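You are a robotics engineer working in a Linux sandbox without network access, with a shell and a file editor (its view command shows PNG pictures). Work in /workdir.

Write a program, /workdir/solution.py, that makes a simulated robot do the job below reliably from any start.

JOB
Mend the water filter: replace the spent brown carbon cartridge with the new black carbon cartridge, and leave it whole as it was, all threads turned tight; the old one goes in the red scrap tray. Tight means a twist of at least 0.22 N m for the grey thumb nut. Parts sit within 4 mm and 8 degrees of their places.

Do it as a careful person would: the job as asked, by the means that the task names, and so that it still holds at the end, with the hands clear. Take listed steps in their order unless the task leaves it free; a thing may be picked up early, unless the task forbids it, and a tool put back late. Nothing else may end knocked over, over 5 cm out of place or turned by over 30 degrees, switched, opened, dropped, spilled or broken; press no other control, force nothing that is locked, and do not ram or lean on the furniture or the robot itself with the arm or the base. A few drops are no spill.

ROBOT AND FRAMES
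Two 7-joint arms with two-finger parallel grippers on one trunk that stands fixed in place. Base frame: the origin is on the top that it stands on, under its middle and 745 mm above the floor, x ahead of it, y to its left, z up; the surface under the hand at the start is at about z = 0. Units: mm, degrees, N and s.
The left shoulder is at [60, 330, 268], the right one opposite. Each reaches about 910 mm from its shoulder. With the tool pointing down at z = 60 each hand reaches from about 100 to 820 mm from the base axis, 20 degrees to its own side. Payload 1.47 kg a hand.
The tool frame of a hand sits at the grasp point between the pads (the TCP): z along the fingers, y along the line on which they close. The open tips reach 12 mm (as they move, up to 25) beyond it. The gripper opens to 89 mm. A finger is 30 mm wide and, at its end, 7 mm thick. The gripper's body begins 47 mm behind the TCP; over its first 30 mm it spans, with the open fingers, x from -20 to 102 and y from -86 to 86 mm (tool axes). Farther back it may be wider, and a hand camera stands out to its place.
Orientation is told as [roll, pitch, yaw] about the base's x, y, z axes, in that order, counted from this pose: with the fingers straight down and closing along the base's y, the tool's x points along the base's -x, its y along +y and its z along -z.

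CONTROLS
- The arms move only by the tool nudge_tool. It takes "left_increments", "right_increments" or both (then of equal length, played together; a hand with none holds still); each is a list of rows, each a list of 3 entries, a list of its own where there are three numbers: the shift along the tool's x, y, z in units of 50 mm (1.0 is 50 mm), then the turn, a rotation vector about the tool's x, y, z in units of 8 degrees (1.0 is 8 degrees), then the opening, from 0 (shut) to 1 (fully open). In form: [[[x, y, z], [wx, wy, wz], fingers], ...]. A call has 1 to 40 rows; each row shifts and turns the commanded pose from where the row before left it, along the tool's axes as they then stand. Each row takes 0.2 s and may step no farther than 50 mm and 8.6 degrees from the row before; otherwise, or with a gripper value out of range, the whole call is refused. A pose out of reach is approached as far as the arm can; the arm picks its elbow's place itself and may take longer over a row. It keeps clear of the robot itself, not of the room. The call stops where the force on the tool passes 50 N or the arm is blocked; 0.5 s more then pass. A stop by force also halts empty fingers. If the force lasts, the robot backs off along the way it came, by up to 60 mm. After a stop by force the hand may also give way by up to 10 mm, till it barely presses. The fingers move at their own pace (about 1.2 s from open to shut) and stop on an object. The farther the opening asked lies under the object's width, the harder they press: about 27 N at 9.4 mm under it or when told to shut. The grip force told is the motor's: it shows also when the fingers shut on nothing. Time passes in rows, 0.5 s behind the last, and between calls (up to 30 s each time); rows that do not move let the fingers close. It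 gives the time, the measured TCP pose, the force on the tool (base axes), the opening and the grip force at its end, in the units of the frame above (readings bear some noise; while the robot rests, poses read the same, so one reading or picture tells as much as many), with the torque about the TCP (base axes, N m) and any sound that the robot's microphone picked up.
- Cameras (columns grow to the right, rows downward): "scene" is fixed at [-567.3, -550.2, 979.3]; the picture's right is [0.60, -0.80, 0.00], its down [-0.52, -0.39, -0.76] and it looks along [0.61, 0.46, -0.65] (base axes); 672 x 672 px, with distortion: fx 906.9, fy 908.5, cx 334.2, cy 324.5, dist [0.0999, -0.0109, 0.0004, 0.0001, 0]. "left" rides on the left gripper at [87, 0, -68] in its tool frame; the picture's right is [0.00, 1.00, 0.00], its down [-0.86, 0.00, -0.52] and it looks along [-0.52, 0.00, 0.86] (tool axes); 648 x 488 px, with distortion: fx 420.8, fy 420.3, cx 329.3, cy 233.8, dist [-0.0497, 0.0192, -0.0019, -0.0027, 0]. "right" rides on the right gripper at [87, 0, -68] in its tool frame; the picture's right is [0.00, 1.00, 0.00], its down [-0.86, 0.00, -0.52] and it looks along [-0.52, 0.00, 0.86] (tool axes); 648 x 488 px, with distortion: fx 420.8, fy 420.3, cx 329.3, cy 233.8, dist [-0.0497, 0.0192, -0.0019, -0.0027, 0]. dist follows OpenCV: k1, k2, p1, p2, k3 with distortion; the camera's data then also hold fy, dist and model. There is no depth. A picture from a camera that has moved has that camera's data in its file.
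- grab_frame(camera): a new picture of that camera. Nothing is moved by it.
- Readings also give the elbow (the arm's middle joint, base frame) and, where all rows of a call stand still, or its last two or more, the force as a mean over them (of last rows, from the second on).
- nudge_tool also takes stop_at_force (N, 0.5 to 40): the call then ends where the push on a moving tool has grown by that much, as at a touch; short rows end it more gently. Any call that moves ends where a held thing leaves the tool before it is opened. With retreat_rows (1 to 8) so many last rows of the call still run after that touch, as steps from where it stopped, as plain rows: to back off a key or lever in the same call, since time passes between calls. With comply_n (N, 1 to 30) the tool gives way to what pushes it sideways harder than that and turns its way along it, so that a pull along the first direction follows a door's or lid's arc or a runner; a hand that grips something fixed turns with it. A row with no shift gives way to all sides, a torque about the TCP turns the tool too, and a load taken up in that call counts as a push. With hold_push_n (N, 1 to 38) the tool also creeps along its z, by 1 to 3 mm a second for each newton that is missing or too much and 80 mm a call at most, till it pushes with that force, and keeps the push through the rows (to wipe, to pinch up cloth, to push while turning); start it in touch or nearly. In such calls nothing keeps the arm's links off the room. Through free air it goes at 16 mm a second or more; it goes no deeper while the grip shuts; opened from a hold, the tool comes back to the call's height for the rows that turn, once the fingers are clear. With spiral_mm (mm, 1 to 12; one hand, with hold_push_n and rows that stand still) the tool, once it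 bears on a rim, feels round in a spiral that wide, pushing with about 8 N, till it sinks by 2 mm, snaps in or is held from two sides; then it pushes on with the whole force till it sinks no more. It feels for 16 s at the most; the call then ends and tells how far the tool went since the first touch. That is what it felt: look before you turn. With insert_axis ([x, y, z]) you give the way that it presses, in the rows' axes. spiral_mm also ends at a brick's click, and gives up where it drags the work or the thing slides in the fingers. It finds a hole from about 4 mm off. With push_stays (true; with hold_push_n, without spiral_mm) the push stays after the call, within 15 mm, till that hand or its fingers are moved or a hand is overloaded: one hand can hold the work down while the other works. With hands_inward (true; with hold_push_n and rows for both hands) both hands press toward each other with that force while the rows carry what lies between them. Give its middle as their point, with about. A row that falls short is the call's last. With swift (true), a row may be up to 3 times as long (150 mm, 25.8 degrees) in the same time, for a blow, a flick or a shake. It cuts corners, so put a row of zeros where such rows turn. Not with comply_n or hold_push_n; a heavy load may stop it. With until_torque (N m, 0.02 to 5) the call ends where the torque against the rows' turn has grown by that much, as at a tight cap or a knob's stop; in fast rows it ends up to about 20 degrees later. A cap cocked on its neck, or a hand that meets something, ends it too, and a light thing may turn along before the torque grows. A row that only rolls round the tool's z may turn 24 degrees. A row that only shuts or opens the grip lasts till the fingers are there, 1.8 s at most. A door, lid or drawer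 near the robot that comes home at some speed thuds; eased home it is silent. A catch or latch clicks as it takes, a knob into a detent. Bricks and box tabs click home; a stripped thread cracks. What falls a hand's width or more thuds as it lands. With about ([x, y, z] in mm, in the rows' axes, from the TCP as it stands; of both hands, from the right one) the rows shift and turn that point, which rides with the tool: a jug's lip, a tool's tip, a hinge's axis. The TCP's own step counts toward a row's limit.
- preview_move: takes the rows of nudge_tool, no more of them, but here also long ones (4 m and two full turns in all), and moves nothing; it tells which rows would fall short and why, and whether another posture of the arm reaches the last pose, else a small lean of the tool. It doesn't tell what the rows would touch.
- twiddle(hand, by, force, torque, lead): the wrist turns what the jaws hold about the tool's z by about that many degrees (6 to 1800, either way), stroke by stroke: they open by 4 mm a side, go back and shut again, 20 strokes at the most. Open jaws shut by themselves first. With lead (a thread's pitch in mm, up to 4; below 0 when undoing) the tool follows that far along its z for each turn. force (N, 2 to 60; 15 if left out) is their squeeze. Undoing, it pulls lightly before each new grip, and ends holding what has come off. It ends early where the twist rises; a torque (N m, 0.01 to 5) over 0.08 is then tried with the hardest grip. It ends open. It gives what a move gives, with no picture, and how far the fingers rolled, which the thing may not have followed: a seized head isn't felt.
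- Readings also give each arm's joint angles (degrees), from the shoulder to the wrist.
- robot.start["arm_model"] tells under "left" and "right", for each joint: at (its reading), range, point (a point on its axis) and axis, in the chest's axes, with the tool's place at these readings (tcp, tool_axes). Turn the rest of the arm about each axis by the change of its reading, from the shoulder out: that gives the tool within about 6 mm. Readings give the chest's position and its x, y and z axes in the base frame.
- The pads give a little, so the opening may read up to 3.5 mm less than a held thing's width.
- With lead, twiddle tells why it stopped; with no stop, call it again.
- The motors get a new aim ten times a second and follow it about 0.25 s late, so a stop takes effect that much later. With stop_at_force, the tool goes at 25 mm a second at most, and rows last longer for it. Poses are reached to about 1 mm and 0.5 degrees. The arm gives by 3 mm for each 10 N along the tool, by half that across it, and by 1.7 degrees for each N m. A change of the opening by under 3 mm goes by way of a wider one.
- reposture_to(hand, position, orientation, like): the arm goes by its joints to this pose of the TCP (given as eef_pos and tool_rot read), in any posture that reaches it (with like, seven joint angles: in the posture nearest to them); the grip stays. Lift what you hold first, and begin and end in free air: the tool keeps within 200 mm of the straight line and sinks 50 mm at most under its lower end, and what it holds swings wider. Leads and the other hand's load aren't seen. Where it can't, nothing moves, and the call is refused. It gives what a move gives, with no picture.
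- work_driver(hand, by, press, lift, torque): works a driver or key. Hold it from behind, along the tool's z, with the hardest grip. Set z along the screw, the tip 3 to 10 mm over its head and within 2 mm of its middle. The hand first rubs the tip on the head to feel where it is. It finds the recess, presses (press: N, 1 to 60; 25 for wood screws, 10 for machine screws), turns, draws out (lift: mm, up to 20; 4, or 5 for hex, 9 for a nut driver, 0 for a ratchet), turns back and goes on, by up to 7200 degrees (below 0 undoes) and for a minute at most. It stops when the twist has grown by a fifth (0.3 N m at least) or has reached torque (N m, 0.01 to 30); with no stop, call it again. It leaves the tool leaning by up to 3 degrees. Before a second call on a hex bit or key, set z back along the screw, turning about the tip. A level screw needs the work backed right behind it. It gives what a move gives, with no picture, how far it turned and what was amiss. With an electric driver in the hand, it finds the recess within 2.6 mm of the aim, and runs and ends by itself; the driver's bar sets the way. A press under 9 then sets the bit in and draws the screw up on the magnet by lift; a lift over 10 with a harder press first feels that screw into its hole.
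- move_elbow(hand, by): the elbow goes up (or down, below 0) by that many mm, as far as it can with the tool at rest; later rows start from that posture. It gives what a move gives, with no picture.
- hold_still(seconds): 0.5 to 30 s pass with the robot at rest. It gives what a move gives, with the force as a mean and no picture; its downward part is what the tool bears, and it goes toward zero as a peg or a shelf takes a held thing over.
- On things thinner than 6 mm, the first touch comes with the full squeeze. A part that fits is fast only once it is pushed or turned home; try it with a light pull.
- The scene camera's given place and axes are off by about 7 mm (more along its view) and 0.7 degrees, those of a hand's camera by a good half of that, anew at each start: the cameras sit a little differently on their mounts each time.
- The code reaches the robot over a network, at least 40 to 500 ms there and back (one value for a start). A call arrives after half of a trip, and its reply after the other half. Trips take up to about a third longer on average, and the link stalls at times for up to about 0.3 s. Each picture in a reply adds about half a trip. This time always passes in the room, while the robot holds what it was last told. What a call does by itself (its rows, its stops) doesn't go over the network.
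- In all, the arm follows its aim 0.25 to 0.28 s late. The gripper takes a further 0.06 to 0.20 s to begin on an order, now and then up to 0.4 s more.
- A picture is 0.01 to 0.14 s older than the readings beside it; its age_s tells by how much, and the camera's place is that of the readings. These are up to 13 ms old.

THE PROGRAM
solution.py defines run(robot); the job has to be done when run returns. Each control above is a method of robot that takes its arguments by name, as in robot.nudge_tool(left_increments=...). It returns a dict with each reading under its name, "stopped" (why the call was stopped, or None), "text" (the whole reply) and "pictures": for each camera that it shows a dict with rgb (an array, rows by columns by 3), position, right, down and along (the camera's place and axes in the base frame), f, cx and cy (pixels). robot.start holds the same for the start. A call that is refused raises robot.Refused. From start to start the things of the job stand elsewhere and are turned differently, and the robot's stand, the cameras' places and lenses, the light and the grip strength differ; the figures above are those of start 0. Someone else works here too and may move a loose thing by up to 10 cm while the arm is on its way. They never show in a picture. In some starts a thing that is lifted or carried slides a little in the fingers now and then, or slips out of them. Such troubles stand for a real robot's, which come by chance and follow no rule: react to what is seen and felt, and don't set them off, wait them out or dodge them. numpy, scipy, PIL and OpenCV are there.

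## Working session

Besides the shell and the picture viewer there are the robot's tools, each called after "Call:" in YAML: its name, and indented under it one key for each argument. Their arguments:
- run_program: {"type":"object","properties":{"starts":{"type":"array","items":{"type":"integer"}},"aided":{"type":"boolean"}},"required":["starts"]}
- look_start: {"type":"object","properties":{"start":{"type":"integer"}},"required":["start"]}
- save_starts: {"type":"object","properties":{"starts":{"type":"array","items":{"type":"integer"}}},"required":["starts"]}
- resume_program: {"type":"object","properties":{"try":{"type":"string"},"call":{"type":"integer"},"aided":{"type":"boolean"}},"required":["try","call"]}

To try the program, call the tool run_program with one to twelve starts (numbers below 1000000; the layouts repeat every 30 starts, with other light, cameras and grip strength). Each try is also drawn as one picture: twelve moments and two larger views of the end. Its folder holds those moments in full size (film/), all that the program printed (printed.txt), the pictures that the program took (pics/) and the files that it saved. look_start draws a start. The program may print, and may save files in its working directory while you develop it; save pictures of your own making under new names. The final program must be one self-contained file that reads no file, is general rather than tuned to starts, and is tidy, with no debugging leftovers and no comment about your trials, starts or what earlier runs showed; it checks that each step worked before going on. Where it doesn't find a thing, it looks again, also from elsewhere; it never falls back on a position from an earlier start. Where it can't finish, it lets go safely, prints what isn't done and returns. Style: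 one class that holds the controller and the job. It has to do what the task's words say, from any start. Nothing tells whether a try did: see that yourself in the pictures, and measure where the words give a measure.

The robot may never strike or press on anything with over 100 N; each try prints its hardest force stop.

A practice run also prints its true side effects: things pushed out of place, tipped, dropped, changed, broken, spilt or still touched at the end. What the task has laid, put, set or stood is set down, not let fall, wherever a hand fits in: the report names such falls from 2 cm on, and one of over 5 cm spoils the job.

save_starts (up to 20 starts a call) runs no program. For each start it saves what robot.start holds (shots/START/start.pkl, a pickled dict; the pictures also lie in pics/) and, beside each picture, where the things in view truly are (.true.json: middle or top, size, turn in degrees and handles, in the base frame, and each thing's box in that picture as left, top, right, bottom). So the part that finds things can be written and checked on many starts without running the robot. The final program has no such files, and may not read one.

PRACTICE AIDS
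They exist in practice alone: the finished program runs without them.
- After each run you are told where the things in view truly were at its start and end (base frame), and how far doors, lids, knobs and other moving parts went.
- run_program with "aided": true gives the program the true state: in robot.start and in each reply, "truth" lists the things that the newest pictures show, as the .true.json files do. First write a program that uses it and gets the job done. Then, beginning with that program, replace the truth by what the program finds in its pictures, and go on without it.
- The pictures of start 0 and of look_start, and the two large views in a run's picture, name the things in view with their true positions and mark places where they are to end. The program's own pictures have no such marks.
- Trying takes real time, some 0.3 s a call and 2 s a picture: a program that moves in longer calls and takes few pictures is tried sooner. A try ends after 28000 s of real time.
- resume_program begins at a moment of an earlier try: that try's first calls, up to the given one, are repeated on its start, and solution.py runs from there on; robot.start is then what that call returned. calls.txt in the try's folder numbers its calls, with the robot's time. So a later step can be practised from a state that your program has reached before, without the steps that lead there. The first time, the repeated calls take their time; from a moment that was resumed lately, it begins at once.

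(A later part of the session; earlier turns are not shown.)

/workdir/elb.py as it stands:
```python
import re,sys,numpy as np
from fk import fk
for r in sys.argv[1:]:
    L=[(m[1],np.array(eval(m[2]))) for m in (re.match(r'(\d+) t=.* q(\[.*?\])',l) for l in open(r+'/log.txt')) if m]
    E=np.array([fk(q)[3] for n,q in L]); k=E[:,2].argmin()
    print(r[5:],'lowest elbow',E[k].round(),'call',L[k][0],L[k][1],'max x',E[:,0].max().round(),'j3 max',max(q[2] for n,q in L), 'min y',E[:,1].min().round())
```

```bash
cd /workdir && cat build.sh lg.sh chk.sh; cat fault2.py; wc -l dev.py; ls runs | grep 038; grep -n "yaw\|PART nut\|slipped\|Trying\|FAULT\|DROP" runs/038_start9/log.txt | cut -c1-200 | head -80
```

```text
#!/bin/bash
# usage: build.sh "help=1" [extra.py]
cd /workdir; cat main.py dev.py $2 > solution.py; echo "DEV.update($1)" >> solution.py; python3 -m py_compile solution.py
#!/bin/bash
# lg.sh run from to [width]
awk -v a=$2 -v b=$3 '{ if ($1 ~ /^[0-9]+$/) n=$1; if (n>=a && n<=b) print }' $1/log.txt | grep -v ' photo$' | sed -E 's/nudge right_i=//; s/stopped in row ([0-9]+) \(right hand\): the force on the tool changed.*/TOUCH/; s/right hand would fall short: //; s/, /,/g' | tr -s ' ' | cut -c1-${4:-170}
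#!/bin/bash
for r in "$@"; do echo "#### $r  previews failed: $(grep -c ' preview ' $r/log.txt) elbows: $(grep -c ' move_ ' $r/log.txt)"; grep -nE 'leant on|SLIP|MOVED|NOSET|INPLACE False|(PART [a-z]+|FILTER [a-z]+) None|Traceback|REFUSED|repos.*right' $r/log.txt | tail -n +2 | sed -E 's/ F\[.*q\[/ q[/; s/, /,/g' | tr -s ' ' | cut -c1-150 | head -14; grep -v " move_ " $r/log.txt | grep -o "out of reach.*" | cut -c48-150 | head -4; grep -o 'fingers rolled.*' $r/log.txt | cut -c1-120; done; python3 elb.py "$@"


# ---- practice only: let go of parts while they are on the rod
import random
class Fault(Dev):
    def __init__(s, robot):
        super().__init__(robot)
        s.rng = random.Random(int(sum(robot.start['right_joint angles']) * 10) + DEV.get('seed', 0)); s.hit = set(); s.fuse = -1
    def perform(s, name, deliver):
        s.fuse = s.rng.randrange(8, 30) if name == 'nut' and DEV.get('nut') else -1
        super().perform(name, deliver); s.fuse = -1
    def move(s, *poses, **k):
        s.fuse -= 1
        if s.fuse == 0:
            s.log('  FAULT', s.done, s.held and s.held.name, s.pose.round(), [f.name for f in traceback.extract_stack()[-5:-1]]); raise RuntimeError('fault')
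        caller = [f.name for f in traceback.extract_stack()[-4:-1]]
        if s.held and s.done not in s.hit and np.linalg.norm((s.foot() - s.axis)[:2]) < 8 and ('pick' in caller or 'slide_down' in caller) and abs(poses[-1][2] - s.pose[2]) > 12:
            s.hit.add(s.done)
            if s.held.name == 'housing' or s.rng.random() < DEV.get('p', 0.5):
                super().move(s.pose + s.rng.uniform(0.3, 0.9) * (poses[-1] - s.pose) * (1 if 'pick' in caller else 0.6), **k)
                s.log('  DROP', s.held.name, s.foot().round()); s.fingers(s.width() + 14); s.fingers(s.held.width - 13); s.check_hold(); s.log('  NOT DROPPED')
        return super().move(*poses, **k)
def run(robot):
    d = Fault(robot)
    try: d.work()
    except Exception:
        d.log(traceback.format_exc()); print(traceback.format_exc()[-600:])
145 dev.py
038_start1
038_start13
038_start22
038_start8
038_start9
56:  DROP cap [181.  71. 185.]
95:  PART nut [181.5  71.3 156. ] true [181.  72. 156.] guess [181.3  71.1 156. ] tilt 0 q (0.84, 1.0)
121:  FAULT 1 None [182.  71. 188. 208.   0.] ['transfer', 'pick', 'unscrew', 'regrip_nut']
132:  PART nut [180.7  68.2 156. ] true [181.  72. 160.] guess [181.4  71.3 156. ] tilt 0 q (0.75, 0.97)
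174:  DROP nut [182.  69. 188.]
190:  PART nut [180.2  69.2 163.5] true [180.  70. 164.] guess [180.1  69.6 163.5] tilt 0 q (0.86, 0.87)
228:  DROP housing [185.  70. 110.]
279:  DROP pleated [187.  70. 186.]
353:  DROP old [187.  69. 152.]
531:  DROP pleated [186.  71. 149.]
602:  DROP housing [186.  71. 154.]
655:  PART nut [ 308.7 -235.6    0. ] true [ 309. -236.    0.] guess [ 313.6 -233.5    0. ] tilt 0 q (0.88, 0.64)
668:  PART nut None true [ 302. -161.    0.] guess [ 308.7 -235.6    0. ] tilt 0 q (0.83, 0.6)
672:  PART nut [ 302.1 -162.1    0. ] true [ 302. -161.    0.] guess [ 308.7 -235.6    0. ] tilt 0 q (0.87, 0.69)
676:  PART nut [ 302.3 -161.5    0. ] true [ 302. -161.    0.] guess [ 302.1 -162.1    0. ] tilt 0 q (0.9, 0.79)
692:  DROP nut [187.  70. 179.]
697:  FAULT 10 None [187.  71. 207.  72.  -0.] ['look_over', '<genexpr>', 'travel', 'follow']
717:  PART nut [186.6  69.7 163.5] true [186.  70. 164.] guess [186.8  70.2 163.5] tilt 0 q (0.86, 0.89)
```

```bash
cd /workdir && cat dev.py
```

```text
# ================= development wrapper =================
import pickle, time, os, traceback
DEV = {}
class Proxy:
    def __init__(s, robot, log):
        s.r = robot; s.log = log; s.start = robot.start; s.Refused = robot.Refused; s.n = DEV.get('call', 0); s.truth = {}; s.seen = {}; s.t0 = time.time(); s.pic = None
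    def __getattr__(s, name):
        f = getattr(s.r, name)
        def call(**kw):
            s.n += 1
            short = {k: (len(v) if k.endswith('increments') else v) for k, v in kw.items() if k not in ('camera', 'like', 'orientation', 'insert_axis')}
            try: l = f(**kw)
            except s.Refused as e:
                s.log('%d %s %s REFUSED %s' % (s.n, name, short, e)); raise
            if name == 'grab_frame':
                s.pic = s.n; s.truth = {t['name']: t for t in l.get('truth') or []}
                s.log('%d photo' % s.n)
                for k, t in [i for i in s.truth.items() if 'centre' in i[1]]:
                    if k in s.seen and k.endswith(('tray', 'base', 'leaflet')) and np.linalg.norm(np.subtract(t['centre'], s.seen[k])) > 4: s.log('  MOVED', k, s.seen[k], t['centre'])
                    s.seen[k] = t['centre']
                return l
            if name == 'preview_move':
                if 'every row' not in l['text']: s.log('%d preview %s' % (s.n, l['text'][:260].replace('\n', ' ')))
                return l
            skip = ('left_', 'right_', 'chest', 'clock', 'right joints', 'left joints', 'head', 'stops so far')
            ex = ' | '.join(t[:220] for t in l['text'].split('\n') if t and not t.startswith(skip))
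            s.log('%d t=%.0f/%.0f %s %s p%s r%s F%s T%s w%s q%s e%.0f %s' % (s.n, l['clock'], time.time() - s.t0, name[:5], ' '.join('%s=%s' % (k[:7], v) for k, v in short.items()), l['right_eef_pos'], [round(v) for v in l['right_tool_rot']], l['right_ft_force'], l['right_ft_torque'][2], l['right_gripper_width'], [round(v) for v in l['right_joint angles']], l['right_elbow'][2], ex))
            return l
        return call
TRUE = dict(blue='blue mineral cartridge', old='spent brown carbon cartridge', new='new black carbon cartridge', spacer='orange spacer disc', pleated='white pleated cartridge', housing='clear filter housing', nut='grey thumb nut', cap='yellow end cap')
STATE = ('seats', 'pose', 'opening', 'mount', 'ground', 'axis', 'spout', 'tray', 'stack', 'lying', 'held', 'fallen')
class Dev(FilterRepair):
    def __init__(s, robot):
        s.file = open('log.txt', 'w'); s.events = []; s.done = 0
        super().__init__(Proxy(robot, s.log))
    def log(s, *a):
        print(*a, file=s.file); s.file.flush()
    def true(s, name):
        t = s.robot.truth.get(TRUE[name])
        return None if t is None else np.array(t['centre']) - PARTS[name].height / 2 * UP
    def true_axis(s):
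        t = s.robot.truth.get('water filter base')
        return None if t is None else np.r_[(np.array(t['centre']) - 11.5 * toward(t['yaw'] + 90))[:2], 0]
    def record(s, kind, **kw):
        s.events.append(dict(kind=kind, pic=s.robot.pic, truth=s.robot.truth, reading={k: v for k, v in s.reading.items() if k.startswith('right')}, state=pickle.loads(pickle.dumps({k: getattr(s, k) for k in STATE if k != 'ground'})), **kw))
        pickle.dump(s.events, open('events.pkl', 'wb'))
    def find_part(s, view, name, guess, radius):
        s.record('part', name=name, guess=guess, radius=radius)
        p = super().find_part(view, name, guess, radius); t = s.true(name)
        at = p if p is not None else t
        q = None if at is None else (round(float(s.sharpness(view, s.sections(name), [(at, LEVEL)])[0]), 2), round(float(s.contrast(view, s.sections(name)[:1], at[None])[0]), 2))
        s.log('  PART', name, None if p is None else p.round(1), 'true', t, 'guess', guess.round(1), 'tilt', (s.robot.truth.get(TRUE[name]) or {}).get('tilt'), 'q', q)
        if DEV.get('help') and t is not None and radius < 100 and np.linalg.norm(t - guess) < radius and (p is None or np.linalg.norm(p - t) > 2.5):
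            s.log('  HELPED'); p = t
        return p
    def find_filter(s, view, radius=130):
        s.record('filter')
        p = super().find_filter(view, radius); t = s.true('blue')
        s.log('  FILTER', s.stack[-1], None if p is None else p.round(1), 'blue', t, 'base', (s.robot.truth.get('water filter base') or {}).get('centre'), (s.robot.truth.get('water filter base') or {}).get('yaw'))
        if DEV.get('help') and t is not None and (p is None or np.linalg.norm((p - t)[:2]) > 4):
            s.log('  HELPED'); p = t * (1, 1, 0)
        return p
    def measure_hold(s, view):
        s.record('hold'); n = s.held.name; a = s.foot()
        super().measure_hold(view); t = s.true(n)
        s.log('  HOLD', n, 'prior', a.round(1), 'fit', s.foot().round(1), 'true', t, 'tilt', (s.robot.truth.get(TRUE[n]) or {}).get('tilt'), 'lean', s.carrying_lean().round(1))
    def recover(s, name):
        s.log('  SLIP', name, s.pose.round())
        pickle.dump(dict({k: getattr(s, k) for k in STATE}, done=s.done, call=s.robot.n, slipped=name), open('slip%d.pkl' % s.robot.n, 'wb'))
        super().recover(name)
    def best_fit(s, views, name, floor, poses):
        r = super().best_fit(views, name, floor, poses)
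        if r[0] > 0.95 or len(views) > 1: s.log('   best', len(views), '%.2f' % r[0], 'fl%d' % floor if floor else '', None if r[1] is None else ((r[1] + r[2][:, 2] * PARTS[name].height / 2).round(), r[2][:, 2].round(2)))
        return r
    def glimpses(s, view, name, area, floor, count):
        if count > 2: s.record('glimpse', name=name)
        return super().glimpses(view, name, area, floor, count)
    def photo(s):
        v = super().photo()
        if getattr(s, 'inspecting', None): s.record('close', name=s.inspecting)
        return v
    def hole_radius(s, *a):
        r = super().hole_radius(*a); s.log('   hole %.2f' % r); return r
    def inspect(s, name, place, top):
        s.inspecting = name
        try: r = super().inspect(name, place, top)
        finally: s.inspecting = None
        t = s.robot.truth.get(TRUE[name]) or {}
        s.log('  INSPECT', name, place.round(), r and ((r[0] + r[1][:, 2] * PARTS[name].height / 2).round(1), round(float(np.degrees(np.arccos(np.clip(r[1][2, 2], -1, 1))))), round(float(bearing(r[1][:, 2])))), 'true', t.get('centre'), t.get('tilt'), t.get('yaw'))
        return r
    def rescue(s, name):
        s.log('  RESCUE', name, 'call', s.robot.n)
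        pickle.dump(dict({k: getattr(s, k) for k in STATE}, done=s.done, call=s.robot.n), open('rescue%d.pkl' % s.robot.n, 'wb'))
        super().rescue(name)
    def hover(s, ways, height=None):
        p = super().hover(ways, height)
        if height is None or p is None or abs(p[4]) > 41: s.log('  HOVER', len(ways), p if p is None else p.round(), [round(w[0]) for w in ways if w[1] is p], [round(w[0]) for w in ways[:1]])
        return p
    def lift_fallen(s, *a):
        r = super().lift_fallen(*a); s.log('  LIFT', r, s.held and (s.held.width, [(round(c), l) for c, l in s.releases(s.held, s.hand_shape(s.held.width))[:3]])); return r
    def drag_out(s, *a):
        s.log('  DRAG'); return super().drag_out(*a)
    def find_tray(s, view):
        s.record('tray'); p = super().find_tray(view); s.log('  TRAY', None if p is None else p.round(1), (s.robot.truth.get('red scrap tray') or {}).get('centre')); return p
    def set_down(s, place, colour):
        ok = super().set_down(place, colour)
        if not ok: s.log('  NOSET', place.round(), colour)
        return ok
    def preview(s, poses):
        ok = super().preview(poses)
        if not ok[0]: s.log('     to', poses[-1].round())
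        return ok
    def filter_in_place(s, view):
        s.record('inplace'); ok = super().filter_in_place(view); s.log('  INPLACE', ok)
        return ok or bool(DEV.get('help'))
    def fit(s, sights, model, spread, *a):
        x, sup = super().fit(sights, model, spread, *a)
        if len(x) > 5 or spread[0] == 1: s.log('   fit', x.round(2), sup.round(2).tolist())
        return x, sup
    def survey(s):
        if 'state' in DEV:
            if 'slipped' in s.__dict__: s.recover(s.slipped)
            return
        super().survey(); s.log('  SURVEY axis', s.axis.round(1), 'spout', s.spout, 'tray', s.tray.round(), 'new', s.lying['new'].round(1))
    def make_room(s):
        if 'state' in DEV:
            st = pickle.load(open(DEV['state'], 'rb')); s.done = st.pop('done'); st.pop('call'); s.__dict__.update(st)
            if DEV.get('oldground'): g = s.ground; m = (g > 40) & (g < 270); g[m] = 20 + 2.4 * (g[m] - 40) / 3
            return
        super().make_room()
    def steps(s):
        st = super().steps()
        return st[pickle.load(open(DEV['state'], 'rb'))['done']:] if 'state' in DEV else st
    def transfer(s, name, deliver):
        s.log('=== STEP', s.done, name, deliver.__name__, 'call', s.robot.n)
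        pickle.dump(dict({k: getattr(s, k) for k in STATE}, done=s.done, call=s.robot.n), open('state%d.pkl' % s.done, 'wb'))
        super().transfer(name, deliver); s.done += 1
        if s.done == DEV.get('until'): raise RuntimeError('dev stop')
def run(robot):
    d = Dev(robot)
    try: d.work()
    except Exception:
        d.log(traceback.format_exc()); print(traceback.format_exc()[-600:])
```

```bash
cd /workdir && sed -n '85,215p' runs/038_start9/log.txt | grep -v ' photo$' | sed -E 's/nudge right_i=//; s/, /,/g; s/ q\[.*e[0-9]+//' | cut -c1-150
```

```text
83 t=97/129 1 p[72.6,168.2,27.1] r[0,0,179] F[-0.1,0.1,0.6] T0.0 w40.0 
84 t=99/131 4 p[73.2,169.3,59.1] r[0,0,179] F[0.7,-0.4,-0.5] T0.02 w40.0 
=== STEP 1 nut park call 84
86 t=103/134 15 p[182.1,72.1,252.0] r[0,0,-167] F[-0.1,0.4,0.0] T-0.02 w88.8 
87 t=104/136 1 p[181.8,72.2,251.9] r[0,0,-167] F[0.0,0.1,0.6] T0.04 w88.8 
  FILTER nut [181.3  71.1   0. ] blue [181.  72.  32.] base [192.0,68.0,91.0] -108.0
90 t=107/140 11 p[182.5,71.4,245.1] r[0,0,-107] F[-0.1,-0.2,0.1] T0.01 w70.2 
91 t=108/140 1 p[182.5,71.4,245.0] r[0,0,-107] F[-0.2,0.2,0.5] T0.0 w70.2 
  PART nut [181.5  71.3 156. ] true [181.  72. 156.] guess [181.3  71.1 156. ] tilt 0 q (0.84,1.0)
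93 t=110/143 3 p[184.0,73.1,205.2] r[0,0,-107] F[0.1,-0.7,0.1] T0.0 w56.3 
94 t=111/144 1 p[182.4,71.8,204.3] r[0,0,-107] F[0.3,0.4,-0.6] T0.01 w56.3 
95 t=112/145 1 p[181.6,70.9,204.1] r[0,0,-107] F[-0.4,-0.4,0.3] T0.0 w56.3 
96 t=114/146 5 stop_at=4.0 p[179.1,69.5,183.7] r[0,0,-107] F[-0.1,-0.2,0.1] T-0.01 w56.3 
97 t=115/146 1 p[181.3,70.9,184.5] r[0,0,-107] F[0.8,0.1,0.7] T0.01 w56.3 
98 t=116/147 1 p[181.0,70.9,182.9] r[0,0,-107] F[0.4,0.0,0.1] T0.0 w56.3 
99 t=117/149 1 p[181.1,70.9,183.0] r[0,0,-107] F[0.6,0.4,-0.8] T0.03 w38.2 
102 t=120/158 6 p[182.2,71.8,183.4] r[0,0,28] F[-0.4,1.1,-2.9] T-0.03 w38.2 
103 t=121/160 1 p[182.1,71.8,184.8] r[0,0,28] F[0.2,0.3,-0.1] T0.01 w49.0 
104 t=124/163 12 p[182.5,71.2,183.9] r[0,0,118] F[-0.1,0.4,0.6] T0.02 w49.0 
105 t=125/167 1 p[182.1,70.5,183.6] r[0,0,118] F[-1.7,-0.6,1.4] T-0.01 w37.9 
106 t=128/180 12 p[180.6,70.8,184.7] r[0,0,28] F[-3.4,-1.8,2.0] T-0.03 w37.9 
107 t=130/184 1 p[182.1,70.8,184.5] r[0,0,28] F[0.1,0.5,0.6] T0.02 w48.8 
108 t=133/186 12 p[181.8,70.8,185.5] r[0,0,118] F[0.2,0.0,-0.8] T-0.02 w48.8 
109 t=134/189 1 p[181.7,70.6,185.3] r[0,0,118] F[-0.1,0.2,-0.1] T0.03 w37.7 
110 t=138/201 12 p[180.8,71.3,186.2] r[0,0,28] F[-4.3,-3.6,2.1] T-0.03 w37.7 
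111 t=139/204 1 p[182.0,71.6,186.0] r[0,0,28] F[-0.4,-1.2,0.2] T-0.01 w49.1 
112 t=142/205 12 p[183.0,71.3,186.6] r[0,0,118] F[-0.7,-0.4,0.1] T-0.02 w49.1 
113 t=144/208 1 p[181.7,70.7,186.6] r[0,0,118] F[-1.7,-1.7,1.3] T0.04 w38.1 
114 t=147/218 12 p[180.5,70.9,187.3] r[0,0,28] F[-2.1,-1.3,3.5] T-0.01 w38.1 
115 t=148/222 1 p[180.5,70.9,187.2] r[0,0,28] F[-0.1,0.6,-0.8] T0.01 w49.0 
116 t=151/223 12 p[181.9,71.7,187.7] r[0,0,118] F[0.7,0.1,1.1] T0.03 w49.0 
117 t=153/226 1 p[181.3,71.6,187.7] r[0,0,118] F[-1.8,-2.0,-1.0] T-0.02 w37.9 
118 t=156/237 12 p[181.3,71.5,188.7] r[0,0,28] F[-2.1,2.0,-0.3] T-0.04 w37.9 
119 t=157/239 1 p[181.9,70.6,188.5] r[0,0,28] F[0.1,0.5,0.3] T0.01 w48.8 
  FAULT 1 None [182.  71. 188. 208.   0.] ['transfer','pick','unscrew','regrip_nut']
120 t=159/240 1 p[181.9,70.6,188.5] r[0,0,28] F[-0.3,0.3,-0.2] T0.0 w66.8 
121 t=160/242 4 p[183.0,70.9,218.5] r[0,0,28] F[1.1,0.3,0.6] T0.0 w66.8 
=== STEP 1 nut park call 121
123 t=163/244 10 p[183.2,71.2,251.2] r[0,0,-17] F[1.0,0.6,-0.5] T-0.02 w88.6 
124 t=164/245 1 p[183.2,71.2,251.1] r[0,0,-17] F[-0.2,-0.1,-0.2] T-0.01 w88.6 
  FILTER nut [181.4  71.3   0. ] blue [181.  72.  32.] base [192.0,68.0,91.0] -108.0
127 t=169/250 15 p[181.2,69.9,243.2] r[0,0,-107] F[0.1,-0.2,0.8] T0.0 w70.3 
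128 t=170/251 1 p[181.2,70.1,243.6] r[0,0,-107] F[-0.4,0.6,-0.1] T-0.01 w70.3 
  PART nut [180.7  68.2 156. ] true [181.  72. 160.] guess [181.4  71.3 156. ] tilt 0 q (0.75,0.97)
130 t=172/254 3 p[180.8,67.2,203.4] r[0,0,-107] F[-0.4,0.1,-0.5] T0.0 w56.1 
131 t=173/254 1 p[180.7,68.5,203.8] r[0,0,-107] F[0.1,0.4,0.4] T0.03 w56.1 
132 t=174/255 5 stop_at=4.0 p[181.0,68.2,183.6] r[0,0,-107] F[0.1,-0.5,-0.1] T-0.04 w56.1 
133 t=176/259 1 p[180.7,68.6,184.0] r[0,0,-107] F[-1.3,0.1,1.0] T0.03 w36.8 
136 t=178/268 6 p[183.2,71.0,185.1] r[0,-1,28] F[5.6,4.3,-0.9] T-0.02 w36.8 
137 t=180/272 1 p[183.7,72.3,184.5] r[0,0,28] F[0.1,0.3,0.2] T-0.01 w48.8 
138 t=184/274 12 p[181.3,68.4,184.6] r[0,0,118] F[0.3,0.0,-0.1] T0.03 w48.8 
139 t=185/279 1 p[182.4,69.3,185.2] r[0,0,118] F[2.2,2.6,0.7] T-0.01 w36.9 
140 t=188/292 12 p[179.5,69.7,186.1] r[0,0,28] F[-2.1,3.0,-1.2] T-0.01 w36.9 
141 t=190/295 1 p[181.7,68.8,187.3] r[0,0,28] F[-1.0,0.4,0.3] T-0.02 w48.6 
142 t=193/297 12 p[180.6,67.9,185.7] r[0,0,118] F[-0.4,-0.6,0.0] T0.04 w48.6 
143 t=194/301 1 p[181.8,69.6,186.2] r[0,0,118] F[3.9,3.5,-1.4] T-0.02 w37.0 
144 t=197/314 12 p[180.8,70.3,187.3] r[0,0,28] F[-1.3,2.2,-0.7] T-0.01 w37.0 
145 t=198/317 1 p[181.2,69.5,187.1] r[0,0,28] F[0.6,0.1,0.9] T-0.02 w48.7 
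146 t=201/320 12 p[181.9,68.6,186.8] r[0,0,118] F[-0.9,-0.6,-0.6] T0.01 w48.7 
147 t=203/324 1 p[182.3,69.1,186.2] r[0,0,118] F[2.7,2.0,0.4] T0.04 w36.7 
148 t=206/337 12 p[178.7,68.6,188.0] r[0,0,28] F[-3.6,1.5,-0.7] T0.03 w36.7 
149 t=207/339 1 p[180.9,69.3,189.2] r[0,0,28] F[0.0,0.1,0.1] T0.03 w48.8 
150 t=210/342 12 p[181.8,68.8,188.6] r[0,0,118] F[-0.5,0.0,0.5] T-0.01 w48.8 
151 t=212/344 1 p[181.3,68.6,188.5] r[0,0,118] F[-2.8,-0.6,0.6] T0.0 w36.9 
152 t=215/355 12 p[179.1,68.9,188.7] r[0,0,29] F[-5.0,0.1,1.7] T0.01 w36.9 
153 t=216/359 1 p[179.1,68.9,188.7] r[0,0,29] F[0.2,0.0,-1.0] T0.01 w48.6 
154 t=220/361 12 p[181.0,68.7,189.1] r[0,0,118] F[1.0,-0.7,-1.0] T-0.01 w48.6 
155 t=222/365 1 p[180.9,68.8,189.1] r[0,0,118] F[-0.6,-0.3,-0.2] T0.01 w36.8 
156 t=225/377 12 p[179.6,69.2,189.8] r[0,0,28] F[-5.3,-1.1,0.3] T0.0 w36.8 
157 t=226/380 1 p[179.5,69.2,189.7] r[0,0,29] F[0.1,0.3,-0.2] T0.0 w48.6 
158 t=230/383 12 p[181.2,68.7,191.0] r[0,0,118] F[-0.4,0.0,0.4] T0.0 w48.6 
159 t=231/386 1 p[181.0,68.5,190.7] r[0,0,118] F[-1.1,0.0,0.3] T-0.01 w36.6 
160 t=234/395 12 p[179.3,69.2,191.5] r[0,0,28] F[-4.9,-0.5,0.9] T-0.03 w36.6 
161 t=236/399 1 p[179.2,69.0,191.2] r[0,0,28] F[0.6,0.8,0.0] T0.0 w48.9 
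162 t=239/401 12 p[180.8,69.4,192.4] r[0,0,118] F[0.3,0.5,-0.2] T-0.01 w48.9 
163 t=240/403 1 p[180.8,68.9,192.5] r[0,0,118] F[-2.1,-1.6,-0.1] T0.01 w36.7 
164 t=243/413 12 p[179.6,69.1,193.7] r[0,0,28] F[-4.7,1.7,-0.3] T0.03 w36.7 
165 t=245/417 1 p[179.6,69.1,193.5] r[0,0,29] F[-0.8,-0.4,0.6] T-0.01 w48.8 
166 t=248/419 12 p[181.0,68.6,193.5] r[0,0,118] F[-1.0,0.1,-0.7] T0.02 w48.8 
167 t=250/422 1 p[180.9,68.5,193.3] r[0,0,118] F[0.0,0.4,-0.3] T0.0 w36.9 
168 t=253/430 12 p[179.5,68.9,194.3] r[0,0,29] F[-3.2,1.6,-0.1] T-0.01 w36.9 
169 t=254/434 3 p[179.5,68.9,194.3] r[0,0,29] F[-4.3,1.8,-0.4] T-0.02 w36.9 
170 t=255/437 3 p[180.0,69.0,196.2] r[0,0,29] F[-4.2,0.2,-1.6] T-0.04 w36.9 
171 t=256/466 1 p[179.7,69.3,195.0] r[0,0,28] F[-4.7,-0.6,-0.4] T-0.02 w36.9 
172 t=258/469 3 p[181.4,68.3,219.0] r[0,0,28] F[0.3,-0.8,0.3] T-0.02 w36.9 
  DROP nut [182.  69. 188.]
173 t=259/471 1 p[181.1,68.2,218.8] r[0,0,28] F[0.4,0.4,-0.2] T-0.03 w50.9 
174 t=260/472 1 p[181.1,68.2,218.8] r[0,0,28] F[1.0,-0.4,-0.1] T-0.03 w25.1 
  SLIP nut [181.  68. 215. 208.   0.]
175 t=262/473 1 p[181.1,68.2,218.7] r[0,0,28] F[0.5,-0.4,-0.6] T-0.01 w55.9 
177 t=265/475 10 p[183.0,71.8,253.0] r[0,0,-17] F[0.1,-0.3,-0.5] T-0.01 w55.9 
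178 t=266/475 1 p[183.0,71.8,253.0] r[0,0,-17] F[0.1,-0.1,-1.0] T-0.03 w55.9 
181 t=268/478 2 p[183.0,71.8,253.0] r[0,0,-17] F[0.2,-0.3,-0.5] T0.02 w88.6 
182 t=269/478 1 p[183.0,71.8,253.0] r[0,0,-17] F[-0.3,-0.4,0.1] T0.01 w88.6 
  FILTER nut [180.1  69.6   0. ] blue [180.  70.  32.] base [191.0,66.0,91.0] -107.0
185 t=274/483 14 p[180.1,70.9,254.2] r[0,0,-107] F[-0.1,0.8,-1.2] T-0.02 w70.4 
186 t=274/484 move_ hand=right by=300.0 p[180.1,70.9,254.2] r[0,0,-107] F[0.7,0.4,-0.3] T0.0 w70.4 right hand out of reach,approached as far as the ar
187 t=275/485 1 p[180.1,70.9,254.2] r[0,0,-107] F[0.2,0.4,-0.6] T-0.01 w70.4 
  PART nut [180.2  69.2 163.5] true [180.  70. 164.] guess [180.1  69.6 163.5] tilt 0 q (0.86,0.87)
189 t=277/487 3 p[180.9,70.5,213.5] r[0,0,-107] F[-0.7,-0.1,-0.1] T-0.03 w56.0 
190 t=278/488 1 p[180.6,69.0,212.3] r[0,0,-107] F[0.1,0.6,-0.4] T0.0 w56.0 
191 t=279/489 1 p[180.2,69.9,211.6] r[0,0,-107] F[-0.2,0.9,1.5] T-0.03 w56.0 
192 t=281/489 5 stop_at=4.0 p[178.7,70.3,190.9] r[0,0,-107] F[-0.1,-0.5,0.3] T-0.01 w56.0 
193 t=282/490 1 p[180.7,68.9,191.0] r[0,0,-107] F[-0.5,0.0,-0.2] T-0.04 w56.0 
194 t=283/492 1 p[179.9,68.8,191.2] r[0,0,-107] F[-2.4,0.2,0.2] T-0.01 w37.9 
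197 t=286/505 6 p[181.7,68.1,193.4] r[0,0,28] F[2.4,-1.5,-0.4] T0.0 w37.2 
198 t=288/509 3 p[181.7,68.1,193.4] r[0,0,28] F[2.7,-1.4,-0.1] T0.01 w37.2 
199 t=289/513 3 p[181.9,68.2,194.7] r[0,0,28] F[1.1,-1.0,-1.0] T-0.01 w37.2 
200 t=290/515 1 p[181.8,68.1,194.6] r[0,0,28] F[3.0,-1.4,0.4] T-0.04 w37.2 
201 t=292/519 4 p[182.3,68.7,223.1] r[0,0,28] F[0.5,0.0,-0.2] T0.03 w37.2 
203 t=300/528 30 p[313.6,-233.8,69.2] r[0,0,-159] F[-0.1,-0.1,-0.5] T0.0 w37.2 
204 t=301/529 1 p[313.6,-233.7,69.4] r[0,0,-159] F[0.4,0.6,-0.7] T0.01 w37.2 
  MOVED water filter base [191.0,66.0,91.0] [196.0,76.0,91.0]
  HOLD nut prior [ 314.5 -233.3   38.8] fit [ 314.5 -233.3   46.8] true [ 310. -235.   42.] tilt 0 lean 0.1
206 t=302/532 3 p[312.1,-234.2,39.1] r[0,0,-159] F[-0.2,-1.2,0.0] T-0.02 w37.2 
207 t=304/534 6 stop_at=4.0 p[312.8,-233.9,27.5] r[0,0,-159] F[-0.1,0.6,0.3] T0.0 w37.2 stopped in row 4 (right hand): the force on the tool changed b
208 t=305/535 1 p[312.8,-233.9,27.4] r[0,0,-159] F[-0.2,-0.7,-0.2] T-0.01 w55.8 
209 t=307/536 4 p[311.6,-234.0,56.6] r[0,0,-159] F[-0.3,-0.3,0.2] T-0.02 w55.8 
=== STEP 2 housing park call 209
211 t=312/540 20 p[181.1,68.6,251.9] r[0,0,-167] F[-0.5,0.7,0.3] T-0.01 w88.6 
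212 t=313/542 move_ hand=right by=300.0 p[181.5,68.2,252.2] r[0,0,-167] F[-0.1,-0.3,0.2] T-0.02 w88.6 right hand out of reach,approached as far as the
213 t=314/542 1 p[181.4,68.1,252.1] r[0,0,-167] F[0.1,0.0,0.2] T0.0 w88.6 
```

```bash
cd /workdir && sed -n '685,790p' runs/038_start9/log.txt | grep -v ' photo$' | sed -E 's/nudge right_i=//; s/, /,/g; s/ q\[.*e[0-9]+//' | cut -c1-170; grep FILTER runs/038_start9/log.txt | tail -8
```

```text
  HOLD nut prior [187.7  69.  202.6] fit [187.7  69.  202.6] true [188.  69. 203.] tilt 0 lean -0.1
   fit [-0.02 -0.31] [0.5]
  INPLACE True
654 t=939/1248 2 p[188.3,72.4,215.2] r[0,0,-108] F[0.3,0.0,-0.1] T0.02 w37.5 
655 t=940/1249 1 p[187.2,69.9,215.4] r[0,0,-108] F[-0.1,0.6,-0.9] T0.01 w37.5 
656 t=940/1250 1 p[186.0,70.5,214.0] r[0,0,-108] F[-0.1,-0.5,0.0] T-0.02 w37.5 
657 t=942/1251 2 stop_at=3.5 p[187.3,70.3,206.4] r[0,0,-108] F[-0.6,0.4,-1.2] T0.0 w37.5 
  DROP nut [187.  70. 179.]
658 t=943/1252 1 p[187.2,70.3,206.3] r[0,0,-108] F[0.6,-0.4,-0.7] T-0.04 w51.7 
659 t=944/1253 1 p[187.2,70.3,206.2] r[0,0,-108] F[0.2,-0.2,0.6] T0.03 w25.4 
  SLIP nut [187.  71. 207.  72.  -0.]
660 t=946/1253 1 p[187.2,70.3,206.2] r[0,0,-108] F[-0.4,0.1,0.2] T0.01 w55.5 
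  FAULT 10 None [187.  71. 207.  72.  -0.] ['look_over','<genexpr>','travel','follow']
662 t=948/1255 1 p[187.2,70.3,206.1] r[0,0,-108] F[0.4,-1.0,0.0] T0.01 w73.8 
663 t=949/1255 4 p[187.1,68.7,236.2] r[0,0,-108] F[-0.2,0.3,0.5] T-0.01 w72.9 
  SLIP nut [187.  71. 237.  72.  -0.]
664 t=950/1257 1 p[187.2,68.8,236.4] r[0,0,-108] F[-0.2,-0.7,0.3] T-0.01 w55.5 
666 t=952/1258 4 p[188.0,67.8,249.0] r[0,0,-108] F[-0.1,0.2,-0.7] T-0.02 w55.5 
667 t=953/1258 1 p[187.9,67.7,248.8] r[0,0,-108] F[0.0,-0.1,0.1] T-0.02 w55.5 
=== STEP 10 nut install call 668
670 t=956/1261 2 p[187.9,67.7,248.9] r[0,0,-108] F[0.7,0.3,0.1] T-0.05 w88.4 
671 t=956/1261 1 p[187.9,67.7,248.9] r[0,0,-108] F[-1.1,-0.4,0.7] T0.01 w88.4 
  FILTER nut [186.8  70.3   0. ] blue [186.  71.  32.] base [196.0,76.0,91.0] -58.0
674 t=958/1263 2 p[187.9,67.8,248.9] r[0,0,-108] F[-0.3,0.7,-0.6] T-0.01 w88.4 
675 t=959/1264 1 p[187.9,67.8,248.9] r[0,0,-108] F[0.9,0.7,-0.7] T-0.01 w88.4 
  FILTER nut [186.8  70.2   0. ] blue [186.  71.  32.] base [196.0,76.0,91.0] -58.0
678 t=961/1266 2 p[188.4,68.5,250.0] r[0,0,-108] F[0.4,-0.2,-0.2] T0.0 w70.4 
679 t=962/1267 1 p[188.4,68.4,249.8] r[0,0,-108] F[0.2,0.1,0.0] T0.0 w70.4 
  PART nut [186.6  69.7 163.5] true [186.  70. 164.] guess [186.8  70.2 163.5] tilt 0 q (0.86,0.89)
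681 t=964/1270 3 p[187.3,69.4,209.7] r[0,0,-108] F[-0.8,-0.1,-0.5] T0.01 w55.7 
682 t=965/1270 1 p[185.6,69.5,211.0] r[0,0,-108] F[0.2,0.5,0.0] T0.01 w55.7 
683 t=966/1271 1 p[186.7,70.2,211.9] r[0,0,-108] F[0.2,-0.3,0.3] T0.0 w55.7 
684 t=967/1272 5 stop_at=4.0 p[188.7,69.8,192.3] r[0,0,-108] F[0.0,0.9,0.8] T0.03 w55.7 
685 t=968/1273 1 p[186.9,70.1,191.1] r[0,0,-108] F[-0.7,0.4,-0.2] T0.0 w55.7 
686 t=970/1275 1 p[186.6,70.2,191.1] r[0,0,-108] F[-1.8,1.0,-1.1] T-0.01 w37.4 
689 t=973/1284 6 p[186.3,69.8,192.4] r[0,0,27] F[0.1,-2.3,-0.3] T-0.01 w37.6 
690 t=974/1286 3 p[186.3,69.8,192.4] r[0,0,27] F[1.1,-2.2,0.1] T0.01 w37.6 
691 t=975/1289 3 p[186.4,69.7,194.2] r[0,0,27] F[2.2,-2.8,-0.3] T0.0 w37.6 
692 t=977/1292 1 p[186.3,69.1,191.4] r[0,0,28] F[2.1,0.2,-0.2] T0.0 w37.6 
693 t=979/1295 4 p[185.8,68.9,222.2] r[0,0,28] F[0.2,-0.3,0.0] T0.02 w37.6 
695 t=984/1300 21 p[187.8,68.5,228.2] r[0,0,-108] F[0.4,1.3,0.0] T0.0 w37.6 
696 t=985/1300 1 p[187.7,68.6,228.2] r[0,0,-108] F[0.1,0.4,-0.3] T0.0 w37.6 
  MOVED water filter base [196.0,76.0,91.0] [192.0,81.0,91.0]
  HOLD nut prior [187.5  68.1 200.8] fit [187.5  68.1 203.8] true [187.  66. 202.] tilt 0 lean -0.2
   fit [ 1.4  -1.95] [0.53]
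  INPLACE True
698 t=986/1302 2 p[187.7,68.5,211.8] r[0,0,-108] F[1.1,-0.3,-0.8] T0.01 w37.6 
699 t=987/1303 1 p[186.9,70.9,211.8] r[0,0,-108] F[-0.3,-0.4,-0.3] T0.0 w37.6 
700 t=988/1305 6 stop_at=3.5 p[186.7,69.6,207.3] r[0,0,-108] F[0.1,0.3,0.7] T0.02 w37.6 stopped in row 3 (right hand): the force on the tool changed by as much as was ask
701 t=989/1307 1 p[186.8,69.8,208.0] r[0,0,-108] F[0.5,0.0,-0.9] T0.01 w37.6 
702 t=990/1309 6 stop_at=4.5 p[186.4,71.1,207.5] r[0,0,-108] F[0.0,-0.1,0.6] T-0.02 w37.6 stopped in row 2 (right hand): the force on the tool changed by as much as was a
703 t=996/1321 5 hold_pu=6.0 spiral_=5.0 p[189.5,72.2,190.1] r[0,1,-108] F[0.2,0.4,0.2] T-0.07 w37.6 the right tool went since the first touch: [2.8,0.9,-17.4] | stopped 
704 t=997/1324 2 stop_at=4.5 p[189.5,72.2,190.1] r[0,1,-108] F[-0.4,-0.8,0.3] T-0.08 w37.6 stopped in row 2 (right hand): the force on the tool changed by as much as was 
707 t=999/1331 6 until_t=0.15 p[190.5,70.6,190.2] r[0,0,117] F[0.2,-7.9,5.6] T0.02 w37.4 
708 t=1001/1335 1 p[189.6,68.2,189.3] r[0,0,117] F[0.1,0.0,-0.2] T0.0 w49.2 
709 t=1005/1338 12 p[189.9,71.9,192.8] r[0,0,27] F[0.2,-0.3,-0.4] T-0.01 w49.2 
710 t=1007/1341 1 p[190.6,71.1,194.2] r[0,0,27] F[0.8,-2.8,1.1] T-0.04 w37.6 
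711 t=1010/1350 12 until_t=0.15 p[189.1,74.9,193.7] r[0,-1,118] F[-0.9,3.6,-0.1] T0.02 w37.3 
712 t=1012/1352 1 p[188.7,75.0,193.4] r[0,-1,117] F[0.1,0.3,-0.1] T-0.03 w49.3 
713 t=1015/1355 12 p[189.2,72.6,193.0] r[1,0,27] F[0.2,0.4,0.2] T-0.04 w49.3 
714 t=1016/1357 1 p[189.2,73.9,193.5] r[1,0,27] F[-0.7,2.7,1.3] T0.01 w37.5 
715 t=1019/1366 12 until_t=0.15 p[189.6,72.7,192.3] r[0,0,117] F[-1.3,-0.8,2.7] T0.01 w37.5 
716 t=1021/1368 1 p[189.4,72.6,191.1] r[0,0,117] F[1.2,0.1,0.6] T0.02 w49.3 
717 t=1024/1372 12 p[189.9,71.7,191.5] r[0,0,28] F[-0.4,-1.2,-0.9] T0.03 w49.3 
718 t=1025/1374 1 p[188.9,73.6,192.1] r[1,0,28] F[-2.0,4.0,0.1] T-0.01 w37.1 
719 t=1028/1382 12 until_t=0.15 p[189.1,73.9,191.1] r[0,-1,117] F[-1.3,2.3,-0.1] T0.02 w37.1 
720 t=1030/1384 1 p[189.7,73.0,191.1] r[0,0,117] F[-0.6,-0.2,-0.1] T0.03 w49.3 
721 t=1034/1387 12 p[188.9,72.9,189.3] r[1,0,27] F[0.1,0.2,-0.5] T0.01 w49.3 
722 t=1035/1390 1 p[188.6,73.8,189.9] r[1,0,27] F[-1.0,2.7,-0.5] T0.02 w37.2 
723 t=1038/1400 12 until_t=0.15 p[188.6,73.2,188.7] r[0,-1,117] F[-0.8,4.5,-0.2] T0.03 w36.8 
724 t=1040/1404 1 p[188.8,73.8,188.4] r[0,-1,117] F[0.6,0.0,0.6] T-0.02 w48.6 
725 t=1044/1406 12 p[188.8,72.0,188.0] r[0,0,28] F[-0.7,-0.2,0.5] T0.01 w48.6 
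726 t=1045/1408 1 p[188.0,73.4,188.5] r[1,0,28] F[-1.0,3.5,0.0] T0.03 w37.0 
727 t=1048/1417 12 until_t=0.15 p[189.1,73.2,187.5] r[0,0,117] F[-3.0,1.6,0.4] T0.01 w37.0 
728 t=1050/1420 1 p[189.8,72.3,187.4] r[0,0,117] F[0.2,0.2,0.8] T-0.02 w48.8 
729 t=1053/1422 12 p[189.3,72.2,187.1] r[0,0,27] F[0.1,-0.3,0.5] T0.02 w48.8 
730 t=1054/1425 1 p[188.1,73.7,187.6] r[0,0,28] F[-0.8,2.8,0.8] T0.01 w36.8 
731 t=1057/1437 12 until_t=0.15 p[188.9,73.1,186.7] r[0,-1,117] F[1.5,3.8,-0.2] T0.02 w36.8 
732 t=1059/1442 1 p[189.0,73.2,186.6] r[0,-1,117] F[0.4,0.7,1.2] T0.0 w48.5 
733 t=1062/1444 12 p[189.8,71.6,186.6] r[0,0,27] F[-0.2,-0.1,0.1] T-0.03 w48.5 
734 t=1064/1448 1 p[188.3,73.5,187.0] r[1,0,27] F[-1.3,5.1,-0.7] T0.01 w36.7 
735 t=1067/1461 11 until_t=0.15 p[189.0,73.5,185.6] r[0,0,132] F[0.6,3.8,0.5] T0.06 w36.7 
736 t=1068/1467 3 until_t=0.1 p[188.9,73.4,185.6] r[0,0,117] F[-1.2,3.3,-0.2] T0.03 w36.7 
737 t=1069/1469 1 p[189.6,72.4,185.8] r[0,0,117] F[-0.1,0.0,0.0] T0.0 w48.8 
738 t=1072/1472 12 p[190.6,72.3,185.1] r[0,0,27] F[0.2,-0.3,-1.2] T0.01 w48.8 
739 t=1073/1476 1 p[189.5,74.1,185.7] r[1,0,27] F[-1.2,3.2,0.0] T0.04 w36.7 
740 t=1079/1503 40 until_t=0.1 p[188.4,73.1,184.9] r[0,1,-120] F[0.1,2.0,0.5] T-0.1 w36.7 stopped in row 27 (right hand): the torque grew by the amount asked; the command
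741 t=1092/1525 twidd hand=right by=32.0 torque=0.3 lead=1.25 p[188.1,73.3,184.7] r[0,1,-135] F[0.0,-0.1,-0.7] T0.04 w54.9 fingers rolled: 8.0 | strokes: 2 | stopped: the
742 t=1093/1526 1 p[188.1,73.3,184.7] r[0,1,-135] F[-0.3,0.5,-0.1] T0.01 w73.0 
743 t=1095/1527 4 p[187.9,73.7,214.2] r[0,1,-135] F[0.2,0.4,-0.1] T0.01 w73.0 
=== STEP 11 cap install call 743
744 t=1096/1528 move_ hand=right by=300.0 p[187.9,73.8,213.8] r[0,1,-135] F[-0.3,0.0,0.1] T-0.02 w73.0 right hand out of reach,approached as far as the arm can: row 1
746 t=1098/1529 4 p[187.3,70.7,250.3] r[0,1,-138] F[-0.4,-0.7,-0.3] T-0.02 w88.9 
747 t=1098/1530 1 p[187.3,70.8,250.1] r[0,1,-137] F[0.0,-0.1,1.0] T0.02 w88.9 
  MOVED water filter base [192.0,81.0,91.0] [193.0,85.0,91.0]
  FILTER nut [189.   74.3   0. ] blue [189.  75.  32.] base [193.0,85.0,91.0] -22.0
750 t=1102/1533 10 p[75.2,166.6,85.5] r[0,1,-171] F[-0.2,0.0,0.2] T-0.02 w69.6 
751 t=1103/1534 1 p[75.4,166.7,85.8] r[0,1,-171] F[0.1,-0.8,0.2] T-0.01 w69.6 
  PART cap [ 72.8 168.2   0. ] true [ 73. 168.   0.] guess [ 72.5 168.2   0. ] tilt 0 q (0.95,0.98)
  FILTER pleated [186.8  68.3   0. ] blue [186.  71.  32.] base [196.0, 76.0, 91.0] -58.0
  FILTER housing [186.9  70.    0. ] blue [186.  71.  32.] base [196.0, 76.0, 91.0] -58.0
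  FILTER housing [186.8  70.3   0. ] blue [186.  71.  32.] base [196.0, 76.0, 91.0] -58.0
  FILTER housing [187.   70.4   0. ] blue [186.  71.  32.] base [196.0, 76.0, 91.0] -58.0
  FILTER nut [186.8  70.3   0. ] blue [186.  71.  32.] base [196.0, 76.0, 91.0] -58.0
  FILTER nut [186.8  70.2   0. ] blue [186.  71.  32.] base [196.0, 76.0, 91.0] -58.0
  FILTER nut [189.   74.3   0. ] blue [189.  75.  32.] base [193.0, 85.0, 91.0] -22.0
  FILTER cap [189.3  74.1   0. ] blue [189.  75.  32.] base [193.0, 85.0, 91.0] -22.0
```

```bash
cd /workdir && for f in $(grep -l "PART nut \[.* 163.5\] true" runs/*/log.txt); do echo "## $f"; grep -nE "PART nut \[.*(15[0-9]|16[0-9])\.?[0-9]* *\] true|FILTER|DROP nut|FAULT|=== STEP (1|2|10|11) " $f | awk '/FILTER/{y=$NF; if (y!=last) print "   yaw", y, $1; last=y; next} {print}' | cut -c1-110; done
```

```text
## runs/038_start13/log.txt
   yaw -125.0 44:
61:=== STEP 1 nut park call 59
69:  PART nut [165.9  60.3 156. ] true [166.  60. 156.] guess [165.6  60.3 156. ] tilt 0 q (0.85, 0.94)
89:  FAULT 1 None [166.  60. 187. -60.   0.] ['transfer', 'pick', 'unscrew', 'stroke']
92:=== STEP 1 nut park call 90
100:  PART nut [165.7  58.5 156. ] true [166.  60. 159.] guess [165.6  60.3 156. ] tilt 0 q (0.78, 0.94)
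142:  DROP nut [166.  58. 190.]
   yaw -124.0 153:
157:  PART nut [165.4  59.8 163.5] true [165.  60. 164.] guess [165.5  60.2 163.5] tilt 0 q (0.86, 0.86)
176:=== STEP 2 housing park call 175
   yaw -93.0 180:
568:=== STEP 10 nut install call 524
591:  DROP nut [167.  61. 179.]
610:  PART nut [167.   60.1 163.5] true [167.  60. 164.] guess [167.5  59.6 163.5] tilt 0 q (0.86, 0.81)
611:  FAULT 10 None [168.  60. 251.  75.   0.] ['transfer', 'transfer', 'pick', 'reach_for']
614:=== STEP 10 nut install call 565
626:  PART nut [167.3  59.7 163.5] true [167.  60. 164.] guess [167.5  59.3 163.5] tilt 0 q (0.85, 0.83)
686:=== STEP 11 cap install call 637
   yaw -65.0 690:
## runs/038_start8/log.txt
   yaw -60.0 44:
85:=== STEP 1 nut park call 82
93:  PART nut [185.5   3.6 156. ] true [185.   4. 156.] guess [185.2   3.4 156. ] tilt 0 q (0.85, 0.74)
126:  FAULT 1 None [185.   4. 190. 204.   0.] ['transfer', 'pick', 'unscrew', 'regrip_nut']
129:=== STEP 1 nut park call 126
137:  PART nut [185.6   3.9 162. ] true [185.   4. 162.] guess [185.1   3.6 156. ] tilt 0 q (0.8, 0.71)
165:=== STEP 2 housing park call 163
497:=== STEP 10 nut install call 472
524:  DROP nut [186.   4. 180.]
532:  FAULT 10 None [186.   4. 250.  69.   0.] ['look_over', '<genexpr>', 'travel', 'follow']
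535:=== STEP 10 nut install call 506
547:  PART nut [185.5   3.7 163.5] true [185.   4. 164.] guess [185.6   2.9 163.5] tilt 0 q (0.84, 0.71)
   yaw -17.0 568:
819:=== STEP 11 cap install call 771
## runs/038_start9/log.txt
   yaw -108.0 44:
87:=== STEP 1 nut park call 84
95:  PART nut [181.5  71.3 156. ] true [181.  72. 156.] guess [181.3  71.1 156. ] tilt 0 q (0.84, 1.0)
121:  FAULT 1 None [182.  71. 188. 208.   0.] ['transfer', 'pick', 'unscrew', 'regrip_nut']
124:=== STEP 1 nut park call 121
132:  PART nut [180.7  68.2 156. ] true [181.  72. 160.] guess [181.4  71.3 156. ] tilt 0 q (0.75, 0.97)
174:  DROP nut [182.  69. 188.]
   yaw -107.0 185:
190:  PART nut [180.2  69.2 163.5] true [180.  70. 164.] guess [180.1  69.6 163.5] tilt 0 q (0.86, 0.87)
211:=== STEP 2 housing park call 209
   yaw -58.0 216:
647:=== STEP 10 nut install call 615
692:  DROP nut [187.  70. 179.]
697:  FAULT 10 None [187.  71. 207.  72.  -0.] ['look_over', '<genexpr>', 'travel', 'follow']
705:=== STEP 10 nut install call 668
717:  PART nut [186.6  69.7 163.5] true [186.  70. 164.] guess [186.8  70.2 163.5] tilt 0 q (0.86, 0.89)
780:=== STEP 11 cap install call 743
   yaw -22.0 786:
```

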